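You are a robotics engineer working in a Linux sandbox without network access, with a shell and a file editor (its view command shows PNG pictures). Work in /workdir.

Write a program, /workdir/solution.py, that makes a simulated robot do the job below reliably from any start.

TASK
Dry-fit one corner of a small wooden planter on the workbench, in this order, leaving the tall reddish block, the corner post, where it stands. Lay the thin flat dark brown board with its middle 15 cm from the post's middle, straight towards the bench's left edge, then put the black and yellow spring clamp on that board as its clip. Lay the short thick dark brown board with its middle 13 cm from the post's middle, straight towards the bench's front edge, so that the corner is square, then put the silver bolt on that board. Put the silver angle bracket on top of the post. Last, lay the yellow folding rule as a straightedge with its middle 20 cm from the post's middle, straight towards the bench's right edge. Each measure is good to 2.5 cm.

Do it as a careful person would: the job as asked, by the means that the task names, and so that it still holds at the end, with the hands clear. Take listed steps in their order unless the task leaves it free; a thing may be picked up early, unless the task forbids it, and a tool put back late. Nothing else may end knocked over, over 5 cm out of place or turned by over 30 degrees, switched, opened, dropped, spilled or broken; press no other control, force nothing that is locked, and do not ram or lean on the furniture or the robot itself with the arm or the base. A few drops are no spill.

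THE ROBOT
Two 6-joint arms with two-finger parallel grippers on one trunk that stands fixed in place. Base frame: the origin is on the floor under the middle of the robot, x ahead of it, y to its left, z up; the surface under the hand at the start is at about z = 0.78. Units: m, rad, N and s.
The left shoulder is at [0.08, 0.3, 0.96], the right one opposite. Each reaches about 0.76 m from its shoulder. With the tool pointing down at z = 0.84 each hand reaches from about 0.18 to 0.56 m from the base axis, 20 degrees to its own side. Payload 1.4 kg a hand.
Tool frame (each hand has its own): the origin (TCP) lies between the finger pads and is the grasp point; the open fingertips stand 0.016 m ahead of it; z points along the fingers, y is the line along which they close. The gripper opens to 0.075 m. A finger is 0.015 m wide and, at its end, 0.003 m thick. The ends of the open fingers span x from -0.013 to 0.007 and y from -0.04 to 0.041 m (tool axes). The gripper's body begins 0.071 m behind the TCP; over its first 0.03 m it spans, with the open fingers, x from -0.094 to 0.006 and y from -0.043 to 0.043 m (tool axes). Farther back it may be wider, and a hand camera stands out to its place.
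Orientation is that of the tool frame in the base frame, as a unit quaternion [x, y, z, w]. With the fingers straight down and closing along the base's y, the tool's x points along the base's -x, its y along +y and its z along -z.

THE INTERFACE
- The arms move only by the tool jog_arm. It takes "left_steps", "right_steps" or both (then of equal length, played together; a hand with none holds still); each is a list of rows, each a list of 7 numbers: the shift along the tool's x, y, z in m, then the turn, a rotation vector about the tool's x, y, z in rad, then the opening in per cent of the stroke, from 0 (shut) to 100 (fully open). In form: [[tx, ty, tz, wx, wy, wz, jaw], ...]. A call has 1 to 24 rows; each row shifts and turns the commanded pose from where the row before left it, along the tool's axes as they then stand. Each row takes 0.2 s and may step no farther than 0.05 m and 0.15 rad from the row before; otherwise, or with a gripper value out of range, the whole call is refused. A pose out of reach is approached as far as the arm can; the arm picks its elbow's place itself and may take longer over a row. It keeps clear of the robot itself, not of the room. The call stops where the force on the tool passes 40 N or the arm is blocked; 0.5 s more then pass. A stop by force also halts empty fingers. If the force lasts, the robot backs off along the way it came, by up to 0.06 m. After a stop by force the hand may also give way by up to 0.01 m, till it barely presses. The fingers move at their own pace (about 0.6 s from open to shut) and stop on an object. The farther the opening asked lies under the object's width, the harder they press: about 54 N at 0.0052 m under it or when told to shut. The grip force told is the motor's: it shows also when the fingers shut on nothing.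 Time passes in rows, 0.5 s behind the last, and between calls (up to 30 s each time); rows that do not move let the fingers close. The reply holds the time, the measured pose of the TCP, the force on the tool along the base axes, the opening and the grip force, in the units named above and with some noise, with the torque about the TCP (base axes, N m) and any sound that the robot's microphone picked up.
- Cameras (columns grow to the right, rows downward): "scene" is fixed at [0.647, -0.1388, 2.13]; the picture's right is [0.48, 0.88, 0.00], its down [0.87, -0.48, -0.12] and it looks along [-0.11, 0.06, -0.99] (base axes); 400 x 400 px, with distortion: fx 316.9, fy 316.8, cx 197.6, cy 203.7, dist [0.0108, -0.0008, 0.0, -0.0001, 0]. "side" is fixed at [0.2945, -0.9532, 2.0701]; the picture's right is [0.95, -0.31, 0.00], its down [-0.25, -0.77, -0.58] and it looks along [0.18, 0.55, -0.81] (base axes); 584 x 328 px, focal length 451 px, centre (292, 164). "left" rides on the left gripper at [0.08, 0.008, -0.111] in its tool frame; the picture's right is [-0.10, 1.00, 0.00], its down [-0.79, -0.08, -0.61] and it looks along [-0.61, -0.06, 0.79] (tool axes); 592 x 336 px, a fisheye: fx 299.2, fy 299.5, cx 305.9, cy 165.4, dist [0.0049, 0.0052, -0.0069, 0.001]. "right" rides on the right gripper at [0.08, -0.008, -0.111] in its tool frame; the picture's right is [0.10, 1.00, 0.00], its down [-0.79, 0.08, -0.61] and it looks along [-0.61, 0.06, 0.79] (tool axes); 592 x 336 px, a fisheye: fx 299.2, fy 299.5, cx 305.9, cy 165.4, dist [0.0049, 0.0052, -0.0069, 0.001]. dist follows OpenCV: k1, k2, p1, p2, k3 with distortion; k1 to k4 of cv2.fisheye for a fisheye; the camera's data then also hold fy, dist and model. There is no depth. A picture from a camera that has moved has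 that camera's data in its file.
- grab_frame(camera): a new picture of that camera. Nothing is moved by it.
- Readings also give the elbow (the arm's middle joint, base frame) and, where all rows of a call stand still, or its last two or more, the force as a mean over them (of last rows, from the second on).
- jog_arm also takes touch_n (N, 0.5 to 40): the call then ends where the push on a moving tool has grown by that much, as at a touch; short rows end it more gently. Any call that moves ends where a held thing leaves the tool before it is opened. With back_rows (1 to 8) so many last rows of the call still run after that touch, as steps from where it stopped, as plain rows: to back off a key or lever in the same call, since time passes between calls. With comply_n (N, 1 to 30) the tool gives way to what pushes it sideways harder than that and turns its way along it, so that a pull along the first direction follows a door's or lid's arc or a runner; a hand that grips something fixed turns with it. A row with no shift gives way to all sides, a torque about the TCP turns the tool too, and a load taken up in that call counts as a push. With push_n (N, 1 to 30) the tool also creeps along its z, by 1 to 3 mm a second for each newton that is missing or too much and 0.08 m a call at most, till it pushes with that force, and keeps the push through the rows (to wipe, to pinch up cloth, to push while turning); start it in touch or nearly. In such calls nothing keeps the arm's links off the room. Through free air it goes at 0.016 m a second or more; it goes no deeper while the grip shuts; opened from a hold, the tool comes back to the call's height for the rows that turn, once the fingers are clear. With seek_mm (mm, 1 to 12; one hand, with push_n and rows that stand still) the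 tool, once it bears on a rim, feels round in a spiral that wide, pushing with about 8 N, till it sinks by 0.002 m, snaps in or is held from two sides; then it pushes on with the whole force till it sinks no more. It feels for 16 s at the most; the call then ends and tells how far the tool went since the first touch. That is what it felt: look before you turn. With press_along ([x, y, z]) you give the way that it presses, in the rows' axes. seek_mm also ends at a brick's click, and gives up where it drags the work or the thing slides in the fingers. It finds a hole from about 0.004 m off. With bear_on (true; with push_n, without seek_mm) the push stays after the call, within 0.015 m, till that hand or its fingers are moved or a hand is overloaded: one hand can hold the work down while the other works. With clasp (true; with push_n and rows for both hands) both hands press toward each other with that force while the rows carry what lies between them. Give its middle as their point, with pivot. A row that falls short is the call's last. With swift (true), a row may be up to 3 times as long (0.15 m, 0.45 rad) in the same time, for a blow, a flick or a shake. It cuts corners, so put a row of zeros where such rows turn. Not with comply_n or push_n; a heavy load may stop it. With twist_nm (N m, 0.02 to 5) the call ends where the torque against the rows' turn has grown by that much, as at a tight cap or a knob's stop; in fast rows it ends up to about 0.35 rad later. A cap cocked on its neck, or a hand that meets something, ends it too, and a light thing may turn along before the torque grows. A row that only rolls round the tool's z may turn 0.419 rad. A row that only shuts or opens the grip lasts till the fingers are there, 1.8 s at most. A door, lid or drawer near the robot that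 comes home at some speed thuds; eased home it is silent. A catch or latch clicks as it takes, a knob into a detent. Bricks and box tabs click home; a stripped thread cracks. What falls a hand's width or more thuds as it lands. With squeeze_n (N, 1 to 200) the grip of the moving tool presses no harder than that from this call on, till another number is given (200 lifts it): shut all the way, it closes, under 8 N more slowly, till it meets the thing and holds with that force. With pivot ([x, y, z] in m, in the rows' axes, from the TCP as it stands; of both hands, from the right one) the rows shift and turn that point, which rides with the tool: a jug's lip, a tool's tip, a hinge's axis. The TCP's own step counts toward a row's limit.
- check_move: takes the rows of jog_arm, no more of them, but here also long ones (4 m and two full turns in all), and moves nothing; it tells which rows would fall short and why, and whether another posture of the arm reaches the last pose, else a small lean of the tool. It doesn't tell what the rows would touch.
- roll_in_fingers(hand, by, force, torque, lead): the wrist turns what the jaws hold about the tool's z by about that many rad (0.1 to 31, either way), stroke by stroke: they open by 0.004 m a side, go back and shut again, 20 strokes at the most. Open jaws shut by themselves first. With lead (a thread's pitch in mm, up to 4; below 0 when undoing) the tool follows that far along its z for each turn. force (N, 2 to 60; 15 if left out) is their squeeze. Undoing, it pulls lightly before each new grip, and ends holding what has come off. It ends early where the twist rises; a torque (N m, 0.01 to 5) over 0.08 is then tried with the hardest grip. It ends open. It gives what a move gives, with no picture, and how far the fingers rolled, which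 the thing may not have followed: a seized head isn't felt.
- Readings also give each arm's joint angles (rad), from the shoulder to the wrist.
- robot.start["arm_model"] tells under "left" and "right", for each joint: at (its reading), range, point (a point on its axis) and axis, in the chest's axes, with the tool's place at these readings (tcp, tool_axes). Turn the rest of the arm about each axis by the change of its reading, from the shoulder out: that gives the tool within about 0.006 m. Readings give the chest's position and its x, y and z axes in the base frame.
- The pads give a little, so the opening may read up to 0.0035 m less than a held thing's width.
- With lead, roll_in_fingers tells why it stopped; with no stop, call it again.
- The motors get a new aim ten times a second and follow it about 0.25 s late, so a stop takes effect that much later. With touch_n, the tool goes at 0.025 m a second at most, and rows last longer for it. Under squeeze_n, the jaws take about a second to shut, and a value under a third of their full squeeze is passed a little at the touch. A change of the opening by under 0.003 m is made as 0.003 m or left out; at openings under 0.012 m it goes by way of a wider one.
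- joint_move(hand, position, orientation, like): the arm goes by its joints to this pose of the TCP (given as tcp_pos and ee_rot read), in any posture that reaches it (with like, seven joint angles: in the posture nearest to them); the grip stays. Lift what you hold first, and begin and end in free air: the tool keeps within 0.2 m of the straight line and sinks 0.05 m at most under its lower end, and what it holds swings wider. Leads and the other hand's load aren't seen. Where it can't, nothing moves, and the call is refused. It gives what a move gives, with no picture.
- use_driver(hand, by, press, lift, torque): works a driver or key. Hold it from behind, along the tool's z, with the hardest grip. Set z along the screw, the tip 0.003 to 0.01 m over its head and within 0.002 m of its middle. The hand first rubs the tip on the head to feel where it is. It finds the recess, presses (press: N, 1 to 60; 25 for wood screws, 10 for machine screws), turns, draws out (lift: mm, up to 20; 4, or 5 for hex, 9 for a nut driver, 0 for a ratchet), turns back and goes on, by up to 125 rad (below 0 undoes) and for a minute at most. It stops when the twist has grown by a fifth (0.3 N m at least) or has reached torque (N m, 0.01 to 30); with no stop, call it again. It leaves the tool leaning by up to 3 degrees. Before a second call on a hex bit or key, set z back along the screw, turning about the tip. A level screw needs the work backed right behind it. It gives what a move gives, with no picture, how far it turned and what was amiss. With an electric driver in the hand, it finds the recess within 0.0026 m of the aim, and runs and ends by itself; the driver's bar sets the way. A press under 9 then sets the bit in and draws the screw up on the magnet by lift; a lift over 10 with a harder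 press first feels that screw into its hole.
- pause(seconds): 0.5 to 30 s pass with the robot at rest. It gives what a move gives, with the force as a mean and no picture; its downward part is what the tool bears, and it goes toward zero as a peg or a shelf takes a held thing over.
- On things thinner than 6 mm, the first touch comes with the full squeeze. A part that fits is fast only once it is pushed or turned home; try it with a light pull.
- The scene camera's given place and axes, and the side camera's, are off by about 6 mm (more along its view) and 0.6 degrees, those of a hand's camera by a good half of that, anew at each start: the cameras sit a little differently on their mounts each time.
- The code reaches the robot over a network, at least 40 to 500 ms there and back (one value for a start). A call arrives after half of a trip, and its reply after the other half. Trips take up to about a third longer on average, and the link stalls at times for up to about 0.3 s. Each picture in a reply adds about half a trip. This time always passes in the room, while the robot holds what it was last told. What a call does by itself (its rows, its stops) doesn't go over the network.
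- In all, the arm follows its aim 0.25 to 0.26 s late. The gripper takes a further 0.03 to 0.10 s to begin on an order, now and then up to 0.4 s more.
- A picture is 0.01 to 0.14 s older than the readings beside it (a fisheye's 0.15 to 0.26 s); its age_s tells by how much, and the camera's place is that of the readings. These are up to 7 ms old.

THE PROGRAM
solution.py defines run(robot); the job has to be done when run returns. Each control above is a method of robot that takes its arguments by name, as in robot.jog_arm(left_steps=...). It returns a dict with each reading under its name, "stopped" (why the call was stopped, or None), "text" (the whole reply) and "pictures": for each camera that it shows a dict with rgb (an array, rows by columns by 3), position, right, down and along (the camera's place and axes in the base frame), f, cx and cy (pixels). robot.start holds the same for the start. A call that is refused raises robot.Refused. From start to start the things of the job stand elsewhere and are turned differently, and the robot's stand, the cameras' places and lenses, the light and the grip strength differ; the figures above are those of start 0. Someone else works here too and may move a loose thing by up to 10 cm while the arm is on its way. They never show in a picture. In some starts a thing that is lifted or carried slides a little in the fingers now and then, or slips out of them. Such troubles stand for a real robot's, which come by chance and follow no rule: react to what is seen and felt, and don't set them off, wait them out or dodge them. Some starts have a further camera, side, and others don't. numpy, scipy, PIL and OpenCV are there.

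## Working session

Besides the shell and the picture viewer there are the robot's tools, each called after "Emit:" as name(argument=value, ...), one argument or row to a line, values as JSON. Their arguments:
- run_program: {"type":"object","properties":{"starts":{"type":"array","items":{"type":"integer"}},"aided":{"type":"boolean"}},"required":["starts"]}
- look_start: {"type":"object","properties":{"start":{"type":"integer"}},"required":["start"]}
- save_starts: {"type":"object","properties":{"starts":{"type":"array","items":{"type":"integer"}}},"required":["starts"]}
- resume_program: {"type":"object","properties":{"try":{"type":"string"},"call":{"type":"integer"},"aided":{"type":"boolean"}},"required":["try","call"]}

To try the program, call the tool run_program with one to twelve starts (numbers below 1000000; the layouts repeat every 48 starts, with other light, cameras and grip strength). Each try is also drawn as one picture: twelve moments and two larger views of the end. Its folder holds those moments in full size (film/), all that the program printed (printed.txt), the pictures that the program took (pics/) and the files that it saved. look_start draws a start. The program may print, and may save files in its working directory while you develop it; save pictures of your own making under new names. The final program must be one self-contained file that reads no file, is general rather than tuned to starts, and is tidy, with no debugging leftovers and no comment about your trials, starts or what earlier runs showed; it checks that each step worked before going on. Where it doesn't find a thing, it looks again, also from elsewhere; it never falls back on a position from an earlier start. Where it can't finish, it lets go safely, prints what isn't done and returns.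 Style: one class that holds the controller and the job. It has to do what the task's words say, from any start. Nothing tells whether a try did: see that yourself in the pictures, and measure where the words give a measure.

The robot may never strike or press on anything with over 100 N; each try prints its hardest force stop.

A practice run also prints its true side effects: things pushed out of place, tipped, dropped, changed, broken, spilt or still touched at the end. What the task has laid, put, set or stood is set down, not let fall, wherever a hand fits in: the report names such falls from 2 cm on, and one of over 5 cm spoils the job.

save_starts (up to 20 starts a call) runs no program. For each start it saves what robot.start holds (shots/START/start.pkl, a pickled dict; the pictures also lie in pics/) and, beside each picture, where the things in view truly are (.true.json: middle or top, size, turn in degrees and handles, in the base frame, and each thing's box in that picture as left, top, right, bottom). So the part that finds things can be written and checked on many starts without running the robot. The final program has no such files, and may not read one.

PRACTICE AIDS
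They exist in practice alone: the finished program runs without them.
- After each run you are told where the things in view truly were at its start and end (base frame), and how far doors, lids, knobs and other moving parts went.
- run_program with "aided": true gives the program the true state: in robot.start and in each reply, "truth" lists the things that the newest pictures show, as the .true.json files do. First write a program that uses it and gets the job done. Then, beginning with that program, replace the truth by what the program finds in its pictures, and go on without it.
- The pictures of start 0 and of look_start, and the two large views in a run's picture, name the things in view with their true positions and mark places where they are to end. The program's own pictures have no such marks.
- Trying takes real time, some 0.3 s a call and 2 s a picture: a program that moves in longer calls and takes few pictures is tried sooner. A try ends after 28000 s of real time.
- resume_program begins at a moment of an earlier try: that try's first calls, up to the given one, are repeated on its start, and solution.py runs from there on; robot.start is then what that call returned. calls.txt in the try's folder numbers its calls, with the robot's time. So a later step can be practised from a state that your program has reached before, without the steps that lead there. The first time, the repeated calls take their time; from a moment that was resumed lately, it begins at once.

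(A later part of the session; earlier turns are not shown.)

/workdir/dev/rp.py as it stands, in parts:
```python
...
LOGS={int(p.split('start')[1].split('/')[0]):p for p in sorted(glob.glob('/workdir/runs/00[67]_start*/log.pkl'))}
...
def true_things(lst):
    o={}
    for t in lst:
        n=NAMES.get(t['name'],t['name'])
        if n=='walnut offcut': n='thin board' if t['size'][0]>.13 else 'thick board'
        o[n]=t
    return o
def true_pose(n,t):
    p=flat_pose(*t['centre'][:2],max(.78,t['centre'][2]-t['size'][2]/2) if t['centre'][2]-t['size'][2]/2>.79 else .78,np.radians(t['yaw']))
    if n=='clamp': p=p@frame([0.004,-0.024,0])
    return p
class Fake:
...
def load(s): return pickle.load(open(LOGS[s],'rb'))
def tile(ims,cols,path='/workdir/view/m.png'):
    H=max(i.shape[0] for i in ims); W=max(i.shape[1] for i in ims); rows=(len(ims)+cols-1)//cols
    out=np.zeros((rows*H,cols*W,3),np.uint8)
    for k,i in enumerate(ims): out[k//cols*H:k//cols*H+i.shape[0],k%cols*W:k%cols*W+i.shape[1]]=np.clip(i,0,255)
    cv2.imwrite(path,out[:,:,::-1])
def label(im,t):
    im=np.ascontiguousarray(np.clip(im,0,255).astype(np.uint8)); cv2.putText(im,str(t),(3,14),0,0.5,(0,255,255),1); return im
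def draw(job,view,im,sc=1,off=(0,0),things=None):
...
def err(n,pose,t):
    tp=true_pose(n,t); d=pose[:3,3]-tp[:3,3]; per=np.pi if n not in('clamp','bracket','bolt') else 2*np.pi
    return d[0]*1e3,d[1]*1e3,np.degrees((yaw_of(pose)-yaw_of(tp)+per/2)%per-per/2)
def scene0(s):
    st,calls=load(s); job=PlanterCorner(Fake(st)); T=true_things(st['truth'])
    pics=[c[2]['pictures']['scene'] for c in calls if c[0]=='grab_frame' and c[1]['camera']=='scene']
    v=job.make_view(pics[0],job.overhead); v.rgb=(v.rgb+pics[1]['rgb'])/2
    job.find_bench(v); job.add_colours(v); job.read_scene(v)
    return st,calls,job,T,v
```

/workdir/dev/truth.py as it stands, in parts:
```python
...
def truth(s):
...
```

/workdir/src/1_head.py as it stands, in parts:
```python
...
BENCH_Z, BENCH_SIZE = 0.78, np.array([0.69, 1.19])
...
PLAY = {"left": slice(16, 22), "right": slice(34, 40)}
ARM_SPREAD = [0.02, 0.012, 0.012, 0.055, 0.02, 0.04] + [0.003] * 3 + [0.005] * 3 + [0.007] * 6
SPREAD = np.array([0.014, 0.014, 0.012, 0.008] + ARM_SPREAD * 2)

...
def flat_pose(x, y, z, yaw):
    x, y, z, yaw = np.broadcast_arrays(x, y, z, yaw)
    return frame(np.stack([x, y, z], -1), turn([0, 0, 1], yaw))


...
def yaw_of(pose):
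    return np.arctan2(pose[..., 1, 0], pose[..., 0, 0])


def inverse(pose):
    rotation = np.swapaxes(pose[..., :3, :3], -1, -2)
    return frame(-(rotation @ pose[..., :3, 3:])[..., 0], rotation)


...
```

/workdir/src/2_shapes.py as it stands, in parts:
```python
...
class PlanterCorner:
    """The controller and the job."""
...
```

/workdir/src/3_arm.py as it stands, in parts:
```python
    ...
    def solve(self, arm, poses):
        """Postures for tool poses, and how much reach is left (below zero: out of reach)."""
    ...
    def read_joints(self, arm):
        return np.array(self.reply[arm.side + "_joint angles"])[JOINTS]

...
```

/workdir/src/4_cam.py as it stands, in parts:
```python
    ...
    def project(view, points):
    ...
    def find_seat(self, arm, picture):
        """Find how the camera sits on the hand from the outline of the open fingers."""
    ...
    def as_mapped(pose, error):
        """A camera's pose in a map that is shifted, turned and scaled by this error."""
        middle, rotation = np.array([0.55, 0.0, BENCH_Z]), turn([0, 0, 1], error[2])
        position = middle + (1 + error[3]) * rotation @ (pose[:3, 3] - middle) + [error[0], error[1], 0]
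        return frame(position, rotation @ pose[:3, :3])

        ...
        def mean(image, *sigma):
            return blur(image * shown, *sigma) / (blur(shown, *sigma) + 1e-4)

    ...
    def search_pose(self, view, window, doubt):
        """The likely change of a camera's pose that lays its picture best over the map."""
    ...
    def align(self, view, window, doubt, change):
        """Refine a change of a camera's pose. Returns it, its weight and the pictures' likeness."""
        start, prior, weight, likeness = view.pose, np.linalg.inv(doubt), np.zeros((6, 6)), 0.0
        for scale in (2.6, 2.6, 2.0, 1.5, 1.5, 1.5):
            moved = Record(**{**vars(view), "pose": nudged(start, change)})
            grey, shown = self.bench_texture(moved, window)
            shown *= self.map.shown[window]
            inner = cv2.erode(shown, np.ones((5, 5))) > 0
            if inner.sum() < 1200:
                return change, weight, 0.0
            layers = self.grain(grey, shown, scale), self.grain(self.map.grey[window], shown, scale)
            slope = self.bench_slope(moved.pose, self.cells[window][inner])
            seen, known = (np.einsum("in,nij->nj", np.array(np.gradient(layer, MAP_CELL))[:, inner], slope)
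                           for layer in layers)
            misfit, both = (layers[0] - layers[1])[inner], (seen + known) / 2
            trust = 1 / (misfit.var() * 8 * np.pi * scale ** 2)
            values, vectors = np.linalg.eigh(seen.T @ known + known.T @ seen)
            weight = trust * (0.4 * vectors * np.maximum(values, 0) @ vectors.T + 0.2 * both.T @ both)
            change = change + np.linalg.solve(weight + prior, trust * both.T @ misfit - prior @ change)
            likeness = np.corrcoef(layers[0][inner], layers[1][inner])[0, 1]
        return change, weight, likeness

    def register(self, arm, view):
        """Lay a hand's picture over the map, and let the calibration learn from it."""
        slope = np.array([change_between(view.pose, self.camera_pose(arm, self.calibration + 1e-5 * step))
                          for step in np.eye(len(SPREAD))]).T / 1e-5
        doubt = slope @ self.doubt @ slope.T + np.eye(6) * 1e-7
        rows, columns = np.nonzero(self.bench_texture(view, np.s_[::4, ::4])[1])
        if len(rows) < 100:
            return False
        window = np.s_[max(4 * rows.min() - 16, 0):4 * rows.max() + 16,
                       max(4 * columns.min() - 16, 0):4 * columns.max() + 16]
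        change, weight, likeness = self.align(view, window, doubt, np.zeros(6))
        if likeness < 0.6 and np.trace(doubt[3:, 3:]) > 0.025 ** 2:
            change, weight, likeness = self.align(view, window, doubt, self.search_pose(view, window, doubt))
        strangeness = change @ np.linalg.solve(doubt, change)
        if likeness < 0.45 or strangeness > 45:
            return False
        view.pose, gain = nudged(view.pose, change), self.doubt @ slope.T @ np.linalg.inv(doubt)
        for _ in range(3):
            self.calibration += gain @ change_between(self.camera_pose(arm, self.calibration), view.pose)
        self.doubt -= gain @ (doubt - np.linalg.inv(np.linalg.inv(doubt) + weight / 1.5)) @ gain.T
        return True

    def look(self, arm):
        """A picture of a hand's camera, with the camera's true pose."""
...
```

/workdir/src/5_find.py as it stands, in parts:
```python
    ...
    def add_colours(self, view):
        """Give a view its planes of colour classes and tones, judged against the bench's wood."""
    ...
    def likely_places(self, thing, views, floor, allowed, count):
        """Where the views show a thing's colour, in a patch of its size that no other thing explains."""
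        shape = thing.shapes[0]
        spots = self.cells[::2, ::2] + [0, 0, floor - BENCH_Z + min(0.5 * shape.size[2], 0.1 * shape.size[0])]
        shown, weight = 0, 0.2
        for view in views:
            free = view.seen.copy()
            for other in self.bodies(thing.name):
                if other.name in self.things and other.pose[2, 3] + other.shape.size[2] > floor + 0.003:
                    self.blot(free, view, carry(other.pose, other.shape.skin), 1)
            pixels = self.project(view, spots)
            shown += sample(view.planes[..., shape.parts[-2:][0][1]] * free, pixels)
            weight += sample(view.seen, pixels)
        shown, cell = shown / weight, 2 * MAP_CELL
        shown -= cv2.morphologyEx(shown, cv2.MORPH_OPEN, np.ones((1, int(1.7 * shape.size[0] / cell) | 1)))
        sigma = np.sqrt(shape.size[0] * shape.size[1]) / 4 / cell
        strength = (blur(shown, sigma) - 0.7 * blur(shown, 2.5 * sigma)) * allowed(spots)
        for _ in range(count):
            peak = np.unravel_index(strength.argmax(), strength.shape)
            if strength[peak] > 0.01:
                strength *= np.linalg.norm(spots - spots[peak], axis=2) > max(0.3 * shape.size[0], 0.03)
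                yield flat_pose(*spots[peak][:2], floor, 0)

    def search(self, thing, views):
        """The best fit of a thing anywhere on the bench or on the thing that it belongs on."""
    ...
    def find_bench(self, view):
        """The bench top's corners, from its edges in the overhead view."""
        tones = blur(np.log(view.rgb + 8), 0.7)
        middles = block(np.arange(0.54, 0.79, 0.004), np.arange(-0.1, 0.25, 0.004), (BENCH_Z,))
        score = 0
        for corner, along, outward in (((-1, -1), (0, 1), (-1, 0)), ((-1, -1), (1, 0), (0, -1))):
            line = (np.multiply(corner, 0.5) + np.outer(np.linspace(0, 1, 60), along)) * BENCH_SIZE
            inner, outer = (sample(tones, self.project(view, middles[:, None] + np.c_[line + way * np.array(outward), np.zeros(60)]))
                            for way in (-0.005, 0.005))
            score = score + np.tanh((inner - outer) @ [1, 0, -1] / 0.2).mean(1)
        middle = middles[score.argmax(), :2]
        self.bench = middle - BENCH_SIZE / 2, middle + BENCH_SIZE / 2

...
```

```bash
cd /workdir; python - <<'E'
p='/workdir/src/5_find.py'; s=open(p).read()
s=s.replace("floor - BENCH_Z + min(0.5 * shape.size[2], 0.1 * shape.size[0])]","floor - BENCH_Z + shape.skin[:, 2].mean()]")
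s=s.replace("middle = middles[score.argmax(), :2]","middle = middles[score.argmax(), :2] + 0.01")
open(p,'w').write(s)
E
cat >> dev/rp.py <<'E'
def hand_views(st,calls,job,verbose=False):
    for side,arm in job.arms.items(): job.find_seat(arm,st['pictures'][side])
    out=[]; last=None
    for i,c in enumerate(calls):
        if c[0]=='grab_frame' and c[1]['camera']!='scene':
            arm=job.arms[c[1]['camera']]; play=PLAY[arm.side]
            job.calibration[play], job.doubt[play], job.doubt[:, play] = 0, 0, 0
            job.doubt[play, play] = np.diag(SPREAD[play] ** 2)
            job.robot.q=[calls[i-1][2],c[2]]
            v=job.look(arm); v.side=arm.side; v.truth=true_things(c[2].get('truth',[])); v.play=job.calibration[play].copy(); v.q=job.read_joints(arm); out.append(v)
    return out
E
cat > dev/v4.py <<'E'
from rp import *
import time
np.set_printoptions(linewidth=200,suppress=True)
for s in [int(a) for a in sys.argv[1:]] or sorted(LOGS):
    st,calls,job,T,v=scene0(s); t0=time.time()
    V=hand_views(st,calls,job)
    c=job.calibration
    E={n:err(n,job.things[n].pose,T[n]) for n in ('post','thin board','thick board','rule')}
    res=[]
    for n in E:
        tp=job.as_mapped(true_pose(n,T[n]),c[:4]); res.append((job.things[n].pose[:2,3]-tp[:2,3])*1e3)
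    print(s,'%.0fs'%(time.time()-t0),''.join('+' if v.registered else '-' for v in V),'S',(c[:4]*[1e3,1e3,57.3,100]).round(1),'resid',np.mean(res,0).round(1),'L',np.degrees(c[4:10]).round(1),'R',np.degrees(c[22:28]).round(1),'play',np.degrees(np.std([v.play for v in V],0)).round(2))
    pickle.dump((job.calibration,job.doubt,[(v.pose,v.registered) for v in V],{n:t.pose for n,t in job.things.items()}),open(f'/tmp/cal{s}.pkl','wb'))
E
cd dev; export OMP_NUM_THREADS=1; (timeout 550 python v4.py 0 3 4 7 8 9 10 16 > /tmp/a.txt 2>&1 &  timeout 550 python v4.py 17 22 25 30 31 33 35 > /tmp/b.txt 2>&1; wait); cat /tmp/a.txt /tmp/b.txt
```

```text
0 10s ++++++++-+-+ S [-13.1  12.2  -0.7   1.4] resid [5.8 0.8] L [ 0.4  0.2 -0.1 -0.3  1.1 -0.1] R [ 0.2  0.1  0.2 -1.4  0.4  0.6] play [0.12 0.13 0.09 0.11 0.11 0.07]
3 9s ++--++++++++ S [ 21.6 -12.1  -1.8   0.6] resid [-0.5  4.9] L [ 0.1  0.5 -0.1  2.5  2.1  2.6] R [ 1.8  0.   0.2 -1.5  2.4 -1.3] play [0.13 0.15 0.1  0.13 0.16 0.12]
4 6s ++--++++-+++ S [ 2.6  1.2 -0.1  0.1] resid [-0.1 -4.4] L [ 0.5  0.1  0.2 -0.5 -0.2  0.2] R [-0.9  0.2  0.2  0.8 -1.2 -0.2] play [0.09 0.06 0.06 0.08 0.1  0.06]
7 7s ++++++++++++ S [-22.    5.9  -1.6   0.5] resid [18.8  0.2] L [-0.2 -0.1 -0.3 -1.9  0.3  4. ] R [ 0.4 -0.2  0.2 -4.8  0.6 -2.1] play [0.14 0.36 0.17 0.16 0.22 0.21]
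8 7s ++++++++++-+ S [-44.7  -6.2  -1.2   0.9] resid [16.2 14.1] L [-1.  -0.1  0.1 -0.9  1.9  1.5] R [ 1.5  0.2 -0.2 -4.4 -0.5 -0.7] play [0.13 0.1  0.14 0.13 0.14 0.12]
9 9s +++++++++-+- S [-13.9   2.3  -0.8  -0. ] resid [14.4  5.9] L [-1.1  0.2 -0.2 -1.3 -0.2  2.5] R [ 0.4 -0.1  0.1 -3.4 -0.8 -0.7] play [0.12 0.08 0.09 0.11 0.1  0.11]
10 10s ++++++++++++ S [16.7 -6.5  0.   0.9] resid [-1.5  4.1] L [-0.9  0.3  0.2  1.8 -0.9  1. ] R [-0.3  0.2  0.3 -0.3 -1.7  0.2] play [0.15 0.16 0.11 0.19 0.17 0.18]
16 10s ++++++++++++ S [-17.    2.3  -1.5  -0.4] resid [15.4 10.4] L [-1.  -0.1 -0.6 -0.8  1.4 -0.5] R [ 0.6  0.4 -0.5 -3.8 -1.5 -0.5] play [0.17 0.09 0.13 0.12 0.17 0.21]
17 9s +++-+++--+++ S [-6.  -4.6  1.1  0.5] resid [-6.8 -2.9] L [ 1.2 -0.1  0.7 -0.5  1.5  1.6] R [-1.1  0.5  0.5  2.6 -0.9  2.8] play [0.1  0.12 0.09 0.08 0.13 0.12]
22 6s +++++++-+-++ S [-4.4 18.   1.9 -0.3] resid [  2.6 -18. ] L [ 1.9  0.2 -0.8 -2.9 -0.1  2.8] R [-2.2  0.3 -0.5  2.4  1.3  0.6] play [0.18 0.16 0.19 0.17 0.17 0.41]
25 10s +----+++++++ S [-10.5  20.8   3.5   0.6] resid [ 17.4 -23.3] L [ 4.1 -1.1  0.7 -5.   0.6  4.8] R [-2.1  0.4 -0.6  0.2  2.9  0.4] play [0.09 0.15 0.12 0.09 0.11 0.12]
30 7s ++++++++++++ S [-12.    2.    0.4   0.7] resid [10.6 -5.9] L [ 0.4  0.1  0.3 -3.6 -1.8 -1.3] R [-1.   0.2  0.2 -1.7 -0.7  0.7] play [0.17 0.12 0.08 0.1  0.16 0.1 ]
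31 9s ++++++++++++ S [17.7 10.2 -0.5 -0.7] resid [0.6 1. ] L [ 0.4  0.4 -0.1  0.6  1.6  0.5] R [ 0.8  0.3  0.3 -0.2  1.6  1.8] play [0.12 0.24 0.15 0.12 0.24 0.11]
33 12s ++--++++-+++ S [ 2.6 -8.1 -0.7 -0.1] resid [-0.3  1. ] L [-0.5  0.5  0.   1.2 -1.2  0.7] R [ 0.6 -0.   0.4 -0.5  0.8 -2.2] play [0.18 0.18 0.09 0.18 0.36 0.14]
35 9s ++++++++++++ S [  7.  -12.8  -0.2   0.8] resid [-2.8 -1.7] L [-0.1  0.2  0.1  0.7 -0.1  1.2] R [0.  0.3 0.1 0.9 0.6 1.8] play [0.16 0.11 0.07 0.14 0.14 0.12]
```

```bash
cd /workdir
cat > dev/v5.py <<'E'
from rp import *
import time
np.set_printoptions(linewidth=200,suppress=True)
al=PlanterCorner.align
def align(self,view,window,doubt,change):
    r=al(self,view,window,doubt,change); c,w,l=r
    post=np.sqrt(np.diag(np.linalg.inv(np.linalg.inv(doubt)+w)))
    k=np.array([1e3]*3+[57.3]*3)
    print('  like %.2f strange %5.1f'%(l,c@np.linalg.solve(doubt,c)),'chg',(c*k).round(1),'prior',(np.sqrt(np.diag(doubt))*k).round(1),'post',(post*k).round(2),'S',(self.calibration[:4]*[1e3,1e3,57.3,100]).round(1), 'search' if change.any() else '')
    return r
PlanterCorner.align=align
for s in [int(a) for a in sys.argv[1:]]:
    st,calls,job,T,v=scene0(s); print(s)
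    V=hand_views(st,calls,job)
    ims=[]
    for v in V[:6]:
        im=label(v.rgb,str(v.registered)); draw(job,v,im); ims.append(im)
    tile(ims,3)
E
cd dev; export OMP_NUM_THREADS=1; timeout 550 python v5.py 4 25
```

```text
4
  like 0.85 strange   0.3 chg [ 2.4 -1.  -2.4 -0.6 -0.7 -0.2] prior [16.5 16.4  8.4  1.3  3.4  2.7] post [0.48 0.8  0.59 0.07 0.09 0.05] S [0. 0. 0. 0.] 
  like 0.84 strange   3.7 chg [ 2.8  0.2 -0.1  0.2  0.7  0.1] prior [3.3 4.5 4.6 0.7 1.  0.8] post [0.8  0.9  0.62 0.11 0.09 0.08] S [ 0.3 -0.4 -0.  -0.1] 
  like 0.26 strange  15.1 chg [-3.7  5.7  6.7  0.5  0.1 -1.2] prior [4.  3.7 3.8 0.7 0.9 0.7] post [1.17 1.65 1.84 0.21 0.22 0.19] S [ 3.3 -3.8  0.1  0.5] 
  like 0.05 strange  18.0 chg [-5.2  2.  -1.6 -2.   0.7  0.8] prior [2.6 3.7 3.3 0.7 0.8 0.7] post [1.43 1.95 1.54 0.19 0.15 0.18] S [ 3.3 -3.8  0.1  0.5] 
  like 0.79 strange   0.7 chg [-1.4 -1.3 -0.3 -0.   0.4 -0.4] prior [2.2 4.1 3.6 0.5 0.9 0.7] post [0.41 0.84 0.59 0.1  0.09 0.09] S [ 3.3 -3.8  0.1  0.5] 
  like 0.44 strange   4.7 chg [-10.   15.    5.8  -0.5   0.3  -2. ] prior [9.9 9.9 8.1 1.3 3.4 2.7] post [2.63 3.15 3.16 0.44 0.5  0.23] S [ 2.6 -3.3  0.   0.5] 
  like 0.80 strange   1.8 chg [-2.2  2.9 -2.8  1.4  0.9 -0.8] prior [9.9 9.9 8.1 1.3 3.4 2.7] post [0.94 1.51 1.71 0.18 0.22 0.09] S [ 2.6 -3.3  0.   0.5] search
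  like 0.83 strange   0.1 chg [ 0.1 -1.1 -0.4 -0.   0.2 -0.2] prior [3.1 4.6 4.7 0.7 1.  0.8] post [0.62 0.93 0.59 0.1  0.08 0.07] S [ 1.6 -3.8 -0.2  0.4] 
  like 0.79 strange   2.4 chg [ 3.8 -0.2 -1.  -0.3  0.5 -0.1] prior [3.7 3.5 3.9 0.7 0.9 0.7] post [0.61 1.45 1.22 0.17 0.12 0.11] S [ 1.8 -3.6 -0.1  0.4] 
  like -0.02 strange   5.5 chg [ 3.6 -3.   3.3 -0.  -1.5 -0.6] prior [2.1 3.4 3.2 0.5 0.8 0.7] post [1.23 1.91 1.51 0.21 0.15 0.2 ] S [ 2.6  0.4 -0.1  0.3] 
  like 0.79 strange   0.8 chg [-1.2  1.4  0.   0.2  0.4  0.3] prior [2.1 4.1 3.7 0.5 0.8 0.7] post [0.56 1.08 1.11 0.1  0.14 0.13] S [ 2.6  0.4 -0.1  0.3] 
  like 0.81 strange   1.4 chg [ 0.4 -2.5  0.5 -0.5  0.2 -0. ] prior [2.5 3.6 3.7 0.5 0.8 0.6] post [0.56 0.79 0.51 0.09 0.06 0.1 ] S [ 2.5  0.2 -0.1  0.3] 
  like 0.82 strange   0.6 chg [ 0.5 -1.9 -0.5 -0.1  0.3 -0. ] prior [2.2 3.1 3.3 0.5 0.7 0.6] post [0.38 0.82 0.48 0.07 0.06 0.08] S [ 2.6  0.9 -0.1  0.1] 
25
  like 0.67 strange  18.7 chg [-34.3 -26.1  -7.1   0.5  -7.3   4. ] prior [16.5 16.3  8.   1.3  3.4  2.7] post [1.92 1.61 1.14 0.15 0.33 0.09] S [0. 0. 0. 0.] 
  like 0.34 strange  16.9 chg [ 9.3 12.9 -7.7 -0.1  0.6  0.1] prior [3.9 4.7 4.7 0.7 1.1 0.8] post [1.41 1.95 1.61 0.32 0.2  0.18] S [-41.8 -16.3   0.8   0.1] 
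  like 0.75 strange 116.5 chg [34.8 13.8 -6.  -0.3  4.6 -0.9] prior [3.9 4.7 4.7 0.7 1.1 0.8] post [0.79 0.93 0.7  0.13 0.11 0.09] S [-41.8 -16.3   0.8   0.1] search
  like 0.23 strange  11.4 chg [ 8.3 12.4 -0.1 -0.9 -0.3  1.2] prior [5.  4.7 4.5 0.8 1.  0.8] post [1.79 2.63 2.2  0.27 0.25 0.24] S [-41.8 -16.3   0.8   0.1] 
  like 0.40 strange 127.6 chg [40.6 12.6  4.1  0.8  5.3 -0.1] prior [5.  4.7 4.5 0.8 1.  0.8] post [1.6  1.86 1.6  0.2  0.2  0.17] S [-41.8 -16.3   0.8   0.1] search
  like 0.81 strange 110.2 chg [26.5 17.3 -1.9  0.1  4.4 -1.8] prior [3.8 4.6 4.  0.8 1.  0.8] post [0.76 1.04 0.9  0.09 0.12 0.09] S [-41.8 -16.3   0.8   0.1] 
  like 0.87 strange 119.3 chg [29.7 11.6  3.9 -2.3  3.7 -0.9] prior [3.6 4.2 3.8 0.6 1.  0.8] post [0.63 0.68 0.59 0.07 0.18 0.06] S [-41.8 -16.3   0.8   0.1] 
  like 0.12 strange   0.9 chg [-3.7  8.2  2.3 -0.4  1.   0. ] prior [10.6 10.9  8.3  1.3  3.4  2.7] post [2.1  3.71 3.4  0.34 0.44 0.27] S [-41.8 -16.3   0.8   0.1] 
  like 0.85 strange  41.3 chg [44.  12.8  0.7 -2.6 -0.9  0.2] prior [10.6 10.9  8.3  1.3  3.4  2.7] post [0.72 0.84 0.99 0.09 0.14 0.07] S [-41.8 -16.3   0.8   0.1] search
  like 0.04 strange  37.6 chg [14.5  4.5 -8.3 -1.1  1.5  0.1] prior [3.1 4.4 4.5 0.7 1.  0.8] post [1.65 1.95 1.61 0.33 0.22 0.21] S [-16.7   1.5   3.7  -0.2] 
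  like 0.79 strange   9.9 chg [ 7.2 -3.   2.4 -0.4  0.  -0.1] prior [3.1 4.4 4.5 0.7 1.  0.8] post [0.65 0.9  0.61 0.1  0.08 0.08] S [-16.7   1.5   3.7  -0.2] search
  like 0.78 strange  17.0 chg [ 9.   5.1 -3.3 -1.   0.3 -0.3] prior [4.  3.5 3.9 0.7 0.9 0.7] post [0.59 1.09 0.86 0.1  0.09 0.1 ] S [-12.8   7.1   3.9   0.5] 
  like 0.85 strange   1.1 chg [-1.  -0.2  0.8 -0.5  0.1  0.1] prior [2.1 3.3 3.2 0.6 0.8 0.7] post [0.42 0.82 0.56 0.07 0.06 0.07] S [-11.   17.7   3.6   0.8] 
  like 0.83 strange   1.0 chg [ 0.1 -0.4  1.2 -0.3  0.1  0.2] prior [2.3 4.1 4.  0.5 0.8 0.6] post [0.6  1.13 0.84 0.1  0.11 0.16] S [-11.2  18.4   3.5   0.7] 
  like 0.85 strange   1.5 chg [ 1.4 -2.   0.6 -0.3  0.1 -0.1] prior [2.3 3.2 3.4 0.5 0.7 0.6] post [0.43 0.69 0.45 0.06 0.06 0.07] S [-10.9  19.    3.5   0.6] 
  like 0.79 strange   0.5 chg [ 0.3  1.3  0.7  0.  -0.2  0.2] prior [2.6 4.1 4.8 0.5 0.8 0.6] post [0.61 0.93 0.35 0.16 0.09 0.11] S [-10.9  20.9   3.5   0.5] 
```

View /workdir/view/m.png

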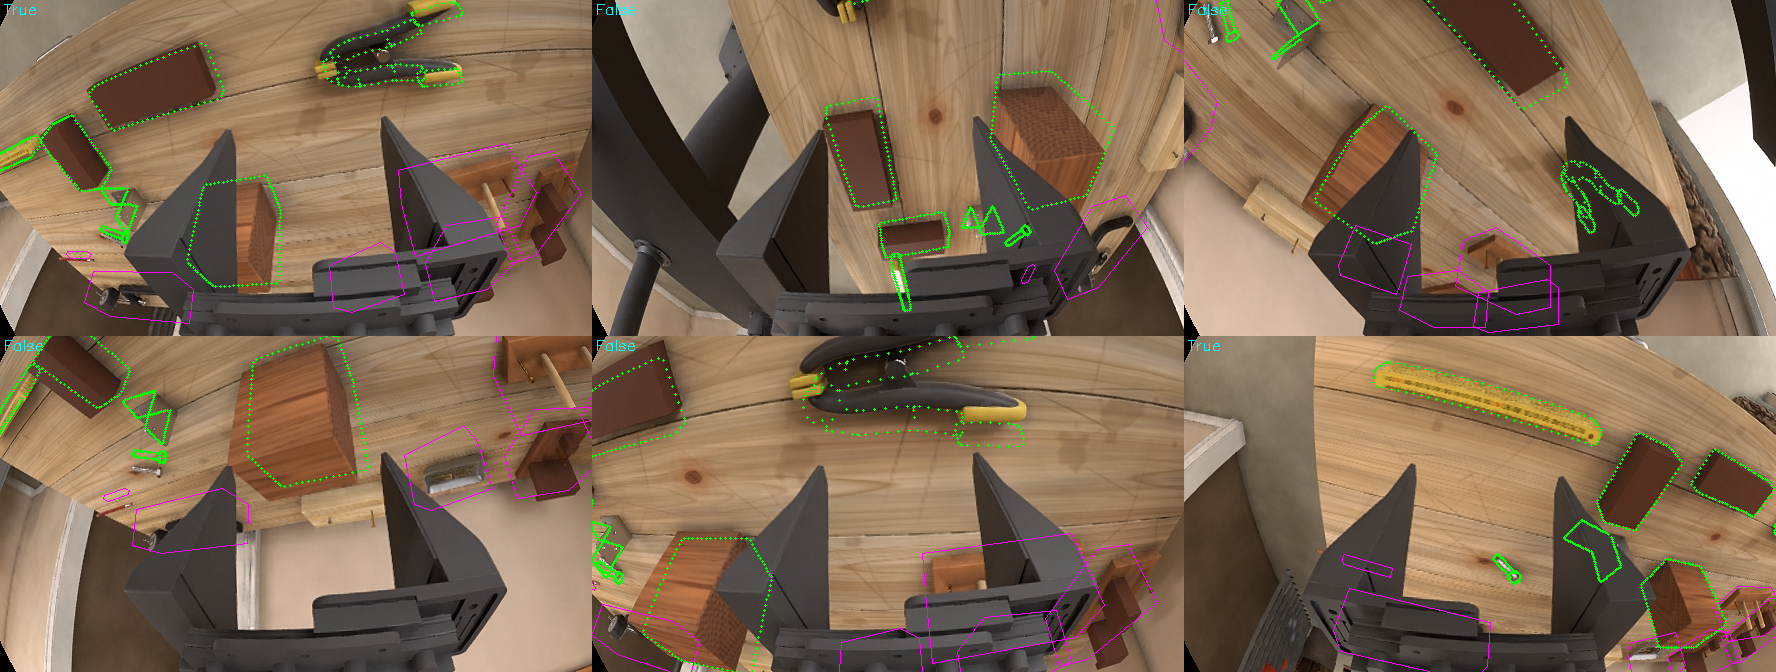

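```bash
cd /workdir; python - <<'E'
p='/workdir/src/4_cam.py'; s=open(p).read()
s=s.replace("""        for scale in (2.6, 2.6, 2.0, 1.5, 1.5, 1.5):
""","""        for scale in (3.0, 3.0, 2.4, 2.0, 2.0, 1.5, 1.5, 1.5):
""")
a=s.index("        change, weight, likeness = self.align(view, window, doubt, np.zeros(6))"); b=s.index("        view.pose, gain = nudged")
s=s[:a]+'''        tries = [self.align(view, window, doubt, np.zeros(6))]
        for widening in (1, 4):
            if max(likeness for _, _, likeness in tries) < 0.72:
                tries.append(self.align(view, window, widening * doubt, self.search_pose(view, window, widening * doubt)))
        change, weight, likeness = max(tries, key=lambda found: found[2])
        strangeness = change @ np.linalg.solve(doubt, change)
        if likeness < (0.5 if strangeness < 12 else 0.68):
            return False
        if strangeness > 25:
            self.doubt *= strangeness / 12
            doubt = slope @ self.doubt @ slope.T + np.eye(6) * 1e-7
'''+s[b:]
open(p,'w').write(s)
E
cd dev; export OMP_NUM_THREADS=1; timeout 550 python v5.py 25 4 | cut -c1-170
```

```text
25
  like 0.40 strange   1.5 chg [  1.2 -13.7  -0.6  -0.   -2.1   1.6] prior [16.5 16.3  8.   1.3  3.4  2.7] post [2.27 1.9  2.07 0.17 0.38 0.17] S [0. 0. 0. 0.] 
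  like 0.86 strange   2.6 chg [-2.8 -8.6 -1.9 -1.1 -2.3  3.1] prior [16.5 16.3  8.   1.3  3.4  2.7] post [0.54 0.68 0.55 0.06 0.1  0.04] S [0. 0. 0. 0.] search
  like 0.76 strange   3.0 chg [ 3.9 -0.1  0.7  0.4  0.1 -0. ] prior [3.2 4.4 4.5 0.7 1.  0.8] post [0.71 0.85 0.65 0.12 0.09 0.08] S [-4.3 -3.8  0.3  0.1] 
  like 0.80 strange   0.4 chg [-0.4  0.5  0.5 -0.1  0.4 -0. ] prior [4.  3.8 3.9 0.7 0.9 0.7] post [0.51 0.95 0.71 0.1  0.09 0.07] S [-1.5 -7.6  0.4  0.6] 
  like 0.83 strange   1.6 chg [-1.7 -0.4 -0.5 -0.   0.1 -0.4] prior [2.1 3.4 3.3 0.6 0.8 0.7] post [0.62 0.93 0.73 0.08 0.09 0.08] S [-1.3 -7.7  0.4  0.6] 
  like 0.88 strange   1.8 chg [ 0.5 -3.4  0.2 -0.1 -0.2  0.1] prior [2.4 3.1 3.  0.5 0.8 0.6] post [0.54 0.65 0.51 0.07 0.15 0.06] S [-2.1 -7.   0.4  0.4] 
  like 0.26 strange  16.4 chg [ 16.5 -11.3 -17.    0.4   1.4   0.1] prior [9.7 8.7 8.2 1.3 3.4 2.7] post [2.33 2.86 2.36 0.26 0.37 0.23] S [-1.9 -7.   0.4  0.3] 
  like 0.85 strange   5.9 chg [ 7.1  2.5  0.5 -2.7 -0.9  0.6] prior [9.7 8.7 8.2 1.3 3.4 2.7] post [0.67 0.85 0.98 0.09 0.14 0.07] S [-1.9 -7.   0.4  0.3] search
  like 0.79 strange   3.6 chg [ 3.3 -1.6  1.8 -0.4  0.3  0.1] prior [3.  4.5 4.6 0.7 1.  0.8] post [0.64 0.89 0.61 0.1  0.08 0.07] S [ 0.9 -2.8  0.8  0.2] 
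  like 0.78 strange   7.3 chg [ 3.1  4.4 -3.3 -0.8  0.1 -0.2] prior [3.6 3.4 3.8 0.7 0.9 0.7] post [0.58 1.07 0.85 0.1  0.09 0.09] S [ 2.5 -0.4  1.1  0.4] 
  like 0.85 strange   1.1 chg [-1.7  0.9  0.8 -0.3  0.3  0.3] prior [2.1 3.2 3.2 0.5 0.8 0.7] post [0.42 0.82 0.56 0.07 0.06 0.07] S [3.4 2.4 1.1 0.7] 
  like 0.83 strange   0.6 chg [-0.8  1.1  0.5 -0.1  0.2  0.3] prior [2.2 3.9 3.9 0.5 0.8 0.6] post [0.6  1.12 0.83 0.1  0.11 0.16] S [3.3 2.3 1.1 0.7] 
  like 0.85 strange   0.6 chg [ 0.  -1.3  0.4 -0.3  0.1 -0.1] prior [2.2 3.2 3.3 0.5 0.7 0.6] post [0.43 0.69 0.44 0.06 0.06 0.07] S [3.3 2.4 1.1 0.7] 
  like 0.79 strange   0.2 chg [-0.4  1.1  0.2  0.1 -0.1  0.2] prior [2.6 4.1 4.8 0.5 0.8 0.6] post [0.6  0.93 0.35 0.16 0.09 0.11] S [3.4 2.8 1.1 0.6] 
4
  like 0.85 strange   0.3 chg [ 2.4 -1.  -2.4 -0.6 -0.7 -0.2] prior [16.5 16.4  8.4  1.3  3.4  2.7] post [0.48 0.8  0.59 0.07 0.09 0.05] S [0. 0. 0. 0.] 
  like 0.84 strange   3.7 chg [ 2.8  0.2 -0.1  0.2  0.7  0.1] prior [3.3 4.5 4.6 0.7 1.  0.8] post [0.8  0.9  0.62 0.11 0.09 0.08] S [ 0.3 -0.4 -0.  -0.1] 
  like 0.80 strange   0.8 chg [-0.3  0.1 -1.   0.6  0.3 -0.1] prior [4.  3.7 3.8 0.7 0.9 0.7] post [0.46 1.04 0.84 0.08 0.09 0.08] S [ 3.3 -3.8  0.1  0.5] 
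  like 0.79 strange   2.3 chg [-1.7  0.9 -1.  -0.   0.4 -0.4] prior [2.1 3.3 3.2 0.6 0.8 0.7] post [0.53 0.91 0.7  0.08 0.07 0.07] S [ 3.6 -4.6  0.1  0.5] 
  like 0.79 strange   0.5 chg [-0.4 -1.7 -0.  -0.1  0.2 -0.3] prior [1.9 3.4 3.3 0.5 0.8 0.6] post [0.39 0.83 0.58 0.1  0.09 0.09] S [ 2.9 -3.6  0.1  0.4] 
  like 0.29 strange  14.0 chg [-23.6   5.3   1.5   1.5   0.9  -2.1] prior [9.7 8.8 8.  1.3 3.4 2.7] post [2.24 3.1  4.   0.4  0.44 0.22] S [ 3.1 -3.3  0.   0.4] 
  like 0.80 strange   1.8 chg [-3.1  2.6 -2.3  1.4  0.9 -0.8] prior [9.7 8.8 8.  1.3 3.4 2.7] post [0.94 1.5  1.71 0.18 0.22 0.09] S [ 3.1 -3.3  0.   0.4] search
  like 0.83 strange   0.1 chg [ 0.2 -1.  -0.3 -0.   0.2 -0.1] prior [3.  4.6 4.7 0.7 1.  0.8] post [0.62 0.93 0.59 0.1  0.08 0.07] S [ 1.9 -4.6 -0.2  0.3] 
  like 0.79 strange   2.6 chg [ 3.8 -0.  -1.  -0.3  0.5 -0. ] prior [3.6 3.5 3.9 0.7 0.9 0.7] post [0.61 1.44 1.21 0.17 0.12 0.11] S [ 2.1 -4.3 -0.2  0.3] 
  like 0.83 strange   0.7 chg [-0.9 -0.5 -0.6 -0.1  0.4  0.3] prior [2.1 3.3 3.2 0.5 0.8 0.7] post [0.49 0.9  0.57 0.08 0.06 0.08] S [ 3.1 -1.3 -0.1  0.3] 
  like 0.79 strange   0.5 chg [-1.   1.   0.1  0.1  0.3  0.2] prior [1.9 3.7 3.6 0.5 0.8 0.6] post [0.55 1.06 1.05 0.1  0.13 0.13] S [ 3.  -1.4 -0.1  0.2] 
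  like 0.81 strange   1.7 chg [ 0.8 -2.4  0.5 -0.5  0.1 -0.1] prior [2.3 3.5 3.6 0.5 0.7 0.6] post [0.56 0.78 0.5  0.09 0.06 0.1 ] S [ 2.9 -1.5 -0.1  0.2] 
  like 0.82 strange   0.8 chg [ 0.9 -1.8 -0.5 -0.1  0.2 -0.1] prior [2.2 3.1 3.2 0.5 0.7 0.6] post [0.38 0.81 0.47 0.07 0.06 0.08] S [ 3.1 -0.4 -0.1  0.1] 
```

View /workdir/view/m.png

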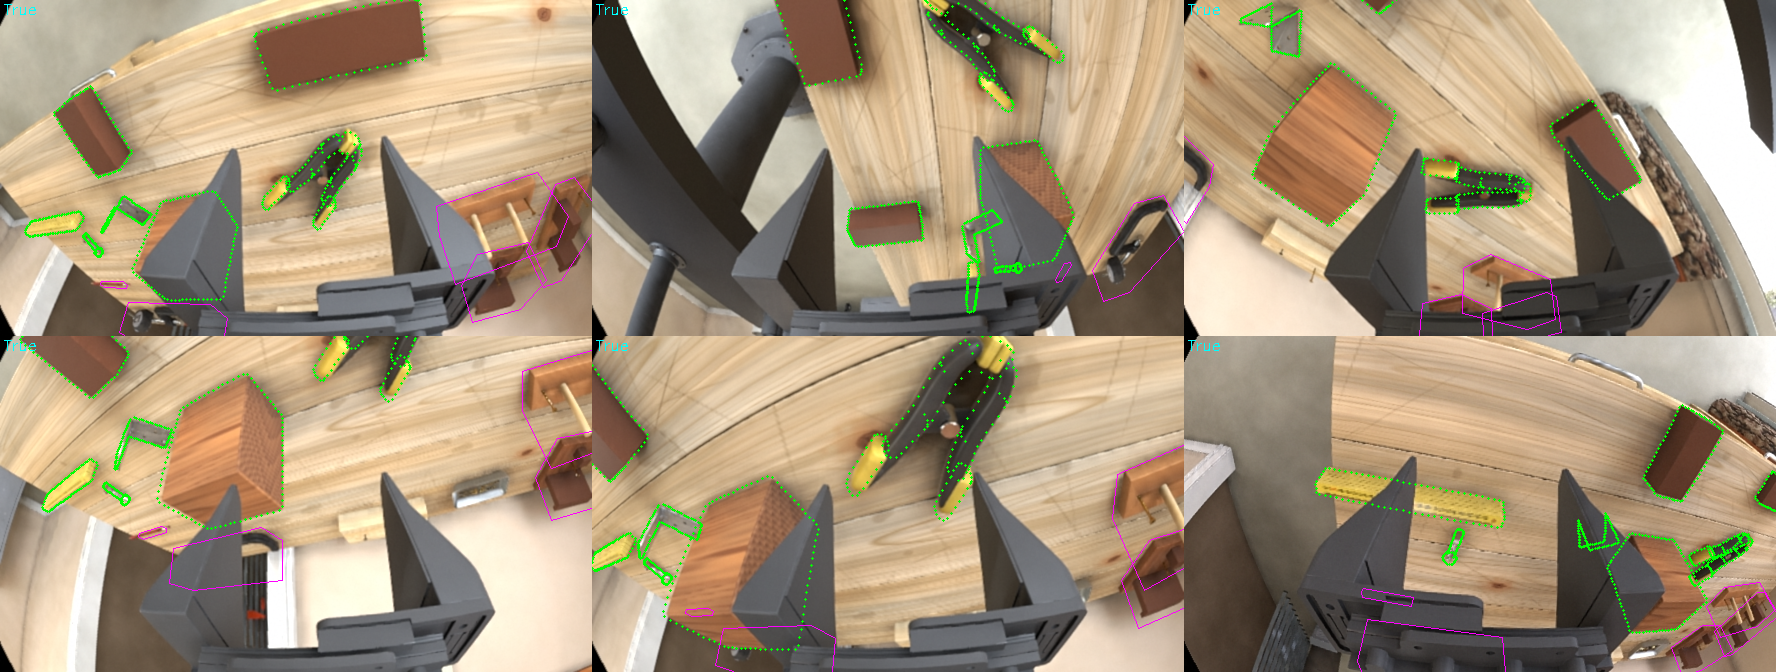

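```bash
cd /workdir
sed -i 's/SPREAD = np.array(\[0.014, 0.014, 0.012, 0.008\]/SPREAD = np.array([0.014, 0.014, 0.002, 0.007]/' src/1_head.py
cat > dev/v6.py <<'E'
from rp import *
np.set_printoptions(linewidth=200,suppress=True)
for s in [int(a) for a in sys.argv[1:]] or sorted(LOGS):
    st,calls,job,T,v=scene0(s)
    V=hand_views(st,calls,job); c=job.calibration
    print(s,''.join('+' if v.registered else '-' for v in V),'S',(c[:4]*[1e3,1e3,57.3,100]).round(1),'L',np.degrees(c[4:10]).round(1),'R',np.degrees(c[22:28]).round(1),'seat',(c[10:13]*1e3).round(1),(c[28:31]*1e3).round(1))
    for w in V+[v]: del w.planes, w.blurred
    pickle.dump((job.bench,[vars(w) for w in [v]+V],{n:t.pose for n,t in job.things.items()},T),open(f'/tmp/cal{s}.pkl','wb'))
E
cd dev; export OMP_NUM_THREADS=1; (timeout 550 python v6.py 0 3 4 7 8 9 10 16 > /tmp/a.txt 2>&1 &  timeout 550 python v6.py 17 22 25 30 31 33 35 > /tmp/b.txt 2>&1; wait); cat /tmp/a.txt /tmp/b.txt
cat >> rp.py <<'E'
_job=None
def cached(s):
    global _job
    if _job is None: _job=PlanterCorner(Fake(load(0)[0]))
    job=_job; bench,V,poses,T=pickle.load(open(f'/tmp/cal{s}.pkl','rb')); job.bench=bench
    V=[Record(**w) for w in V]
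    for w in V: job.add_colours(w)
    for n,p in poses.items(): job.things[n].pose=p; job.things[n].shape=job.things[n].shapes[0]
    # map -> truth similarity from planks
    ns=('post','thin board','thick board','rule')
    A=np.array([complex(*poses[n][:2,3]) for n in ns]); B=np.array([complex(*T[n]['centre'][:2]) for n in ns])
    k=np.vdot(B-B.mean(),A-A.mean())/np.vdot(B-B.mean(),B-B.mean())
    def tp(n,t):
        p=true_pose(n,t); z=(complex(*p[:2,3])-B.mean())*k+A.mean()
        return flat_pose(z.real,z.imag,p[2,3],yaw_of(p)+np.angle(k))
    return job,V,T,tp
def lerr(pose,tp,per=2*np.pi):
    d=(inverse(tp)@pose)
    return '%4.0f %4.0f %4.0f'%(d[0,3]*1e3,d[1,3]*1e3,np.degrees((yaw_of(d)+per/2)%per-per/2))
def crop(job,v,centre,things,r=45,sc=2,planes=None):
    p=job.project(v,centre); o=np.int32(p)-r
    src=v.rgb if planes is None else planes
    im=cv2.warpAffine(src,np.float32([[sc,0,(.5-o[0])*sc-.5],[0,sc,(.5-o[1])*sc-.5]]),(2*r*sc,2*r*sc),flags=cv2.INTER_CUBIC)
    im=label(im,'')
    if things: draw(job,v,im,sc,o,things)
    return im
E
cat > v7.py <<'E'
from rp import *
import time
ims=[]
for s in sorted(LOGS):
    job,V,T,tp=cached(s); line='%2d '%s
    for n,k in (('clamp',5),('bolt',10),('bracket',11),('bracket',12)):
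        if k>=len(V): continue
        v=V[k]; th=job.things[n]; t=v.truth.get(n,T[n]); p=tp(n,t); t0=time.time()
        f=job.search(th,[v])
        if f is None: line+='| %s none '%n; f=Record(pose=p,shape=th.shape,score=0)
        other=max([g.score for g in th.fits if np.linalg.norm(g.pose[:3,3]-f.pose[:3,3])>.03]+[0])
        line+='| %s %s (%.2f %.2f) '%(n[:4],lerr(f.pose,p),f.score,other)
        if n!='clamp': ims.append(label(crop(job,v,p[:3,3]+[0,0,.01 if n=='bolt' else .025],[f],r=50 if n=='bolt' else 65,sc=2)[:,:],s)); ims[-1]=cv2.resize(ims[-1],(200,200),interpolation=cv2.INTER_AREA)
    print(line)
tile(ims,9)
E
timeout 500 python v7.py
```

```text
0 ++++++++++++ S [-13.6  15.2  -0.2   1.2] L [ 0.6  0.6 -0.8 -0.1  1.1 -0.4] R [-0.1 -0.3  0.7 -1.4  0.4  0.7] seat [ 0.8  1.5 -1.9] [3.  3.8 2.9]
3 +++++------- S [ 29.1 -12.9  -0.    0.6] L [-0.2  0.5  0.1  2.8  2.1  0.6] R [0. 0. 0. 0. 0. 0.] seat [ 1.1  4.  -3.4] [-0.4 -2.6 -3.7]
4 ++++++++++++ S [ 3.   0.5 -0.  -0. ] L [ 0.4  0.2  0.1 -0.3 -0.2 -0. ] R [-0.9  0.1  0.4  0.8 -1.2 -0. ] seat [ 7.2  0.3 -1. ] [ 0.4  0.9 -4.7]
7 ++++++++++++ S [-24.4  13.   -0.4   0.5] L [ 0.4  1.3 -2.2 -1.5  0.3  3.4] R [-0.1 -1.3  1.5 -5.2  0.6 -1.6] seat [-6.1  0.6  2.7] [ 2.8 -4.6 -3.7]
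8 +++++++++-++ S [-48.1  -4.4  -0.4  -0. ] L [-1.3  0.9 -1.8 -0.1  1.7  0.4] R [ 1.1  0.1 -0.1 -4.1 -0.4 -0.3] seat [-1.6  0.1 -0.1] [ 2.9  3.3 -4. ]
9 ++++++++++++ S [-17.1   5.4  -0.3  -0.7] L [-1.1  1.1 -1.8 -0.5 -0.3  2. ] R [-0.2  0.  -0.3 -3.  -0.9 -0.8] seat [ 5.1  1.6 -5.4] [-5.   0.7  0.3]
10 ++++++++++++ S [16.8 -6.9  0.   0.8] L [-1.   0.3  0.2  1.9 -0.9  1. ] R [-0.2  0.2  0.3 -0.3 -1.6  0.3] seat [ 3.4 -4.4 -4.3] [-3.1 -2.7  1.6]
16 ++++++++++++ S [-19.5   5.2  -0.3  -0.7] L [-1.   0.8 -2.1 -0.6  1.4 -1.7] R [ 0.2 -0.1  0.1 -4.  -1.4  0.4] seat [-1.1  2.8 -6.5] [ 2.2  2.3 -2.3]
17 ++++++++++++ S [-3.9 -5.8  0.2  0.8] L [ 1.6 -0.9  1.9 -0.7  1.7  2.8] R [-1.1  1.3 -0.4  3.2 -1.   2.1] seat [ 0.4  1.  -3.6] [-7.9  3.2  1.4]
22 +++-++++++++ S [-2.8 12.6  0.6 -0.3] L [ 1.4 -1.3  1.7 -3.8 -0.3  3.6] R [-1.7  1.2 -1.6  2.7  1.4  0.3] seat [1.1 0.1 1.2] [-0.7  4.4 -0.2]
25 ++++++++++++ S [ 5.2 -0.7  0.3  0.9] L [ 0.6 -1.2  1.8 -2.6 -0.6  3.2] R [ 0.4  0.7 -0.9  0.2  2.8 -0.2] seat [-4.  -0.5 -0.1] [ 4.7  2.4 -4.9]
30 -+++++++++++ S [-11.9   1.2   0.1   0.6] L [ 0.5 -0.2  0.6 -3.6 -1.5 -0.8] R [-0.9  0.3 -0.1 -1.6 -0.7  0.5] seat [-3.8 -1.2  4. ] [-5.2 -2.2 -1.4]
31 ++++++++++++ S [17.1 10.2 -0.1 -1. ] L [ 0.4  0.4 -0.2  0.6  1.7  0. ] R [ 0.8  0.1  0.5 -0.1  1.7  2.2] seat [-0.9  2.6 -1.7] [-0.8  1.8 -1.1]
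33 ++++++++++++ S [ 3.5 -7.2 -0.2 -0.3] L [-0.7  1.  -0.7  1.8 -1.4  0. ] R [ 0.7 -0.7  1.1 -0.4  1.1 -1.9] seat [-5.7 -2.7  5.6] [3.  1.1 2.9]
35 ++++++++++-+ S [  7.1 -12.2  -0.    0.8] L [-0.   0.3  0.   0.7 -0.1  1.1] R [0.1 0.2 0.2 1.  0.6 2. ] seat [ 1.2  1.5 -2.1] [ 0.   0.2 -1.5]
 0 | clam   -1    1   -0 (0.42 0.18) | bolt   -2    2    1 (0.49 0.32) | brac   -0   -1    1 (0.57 0.00) | brac   -0   -2    3 (0.45 0.24) 
 3 | clam   -5    2   -0 (0.43 0.00) | bolt  148  233  -61 (0.39 0.36) | brac  -31  -39  151 (0.28 0.23) | brac  133  -75   65 (0.55 0.49) 
 4 | clam   -5    1   -1 (0.45 0.00) | bolt   -2    2    1 (0.45 0.30) | brac   -5   11   29 (0.23 0.22) | brac  -27  260   62 (0.18 0.16) 
 7 | clam  -10    3   -2 (0.39 0.21) | bolt   -1   -0    3 (0.62 0.21) | brac    0    0   -0 (0.56 0.16) | brac   21    2   -3 (0.30 0.22) 
 8 | clam   -8    1    0 (0.42 0.19) | bolt  -65  211   58 (0.42 0.22) | brac   10   11  -93 (0.42 0.35) | brac   -5  -62   46 (0.27 0.19) 
 9 | clam   -6    4   -0 (0.39 0.22) | bolt   -0    2   -0 (0.67 0.28) | brac -157  -64  -44 (0.31 0.27) | brac -675  -90  -15 (0.47 0.30) 
10 | clam   -7    2    1 (0.36 0.19) | bolt    6   10 -170 (0.17 0.16) | brac    2    3   -1 (0.45 0.14) | brac    2   -0   -1 (0.51 0.38) 
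16 | clam   -7   -1   -1 (0.36 0.16) | bolt    2    1    1 (0.47 0.20) | brac    1   -2   -5 (0.42 0.39) | brac  -57    0  179 (0.36 0.28) 
17 | clam  -19   10    5 (0.29 0.23) | bolt    2   -3    3 (0.52 0.17) | brac -297  332  105 (0.20 0.14) | brac -305  106  -90 (0.37 0.32) 
22 | clam   -8   -2    1 (0.46 0.20) | bolt   -2  -20  169 (0.28 0.25) | brac    6   -5   -0 (0.53 0.19) | brac    5   -5   -0 (0.55 0.22) 
25 | clam    1    2    1 (0.38 0.34) | bolt   -3   -1   -0 (0.66 0.48) | brac   -1    0   -1 (0.36 0.29) | brac   25   -1    0 (0.48 0.17) 
30 | clam   -4   10   -2 (0.28 0.22) | bolt  129  119  -91 (0.31 0.28) | brac   -2    3   -1 (0.36 0.24) | brac -115  198   79 (0.43 0.29) 
31 | clam   -8    3   -1 (0.39 0.22) | bolt  -26    3  157 (0.14 0.00) | brac   -1   -2    3 (0.52 0.10) | brac   -7  -13   80 (0.43 0.33) 
33 | clam   -5    1   -1 (0.51 0.23) | bolt   78 -160   -5 (0.50 0.43) | brac   73  190  -89 (0.17 0.13) | brac -237 -194  -43 (0.16 0.15) 
35 | clam   -3    2   -1 (0.42 0.20) | bolt   -0    3    2 (0.58 0.25) | brac  106    5  -44 (0.38 0.38) | brac  -54  145  -24 (0.17 0.14) 
```

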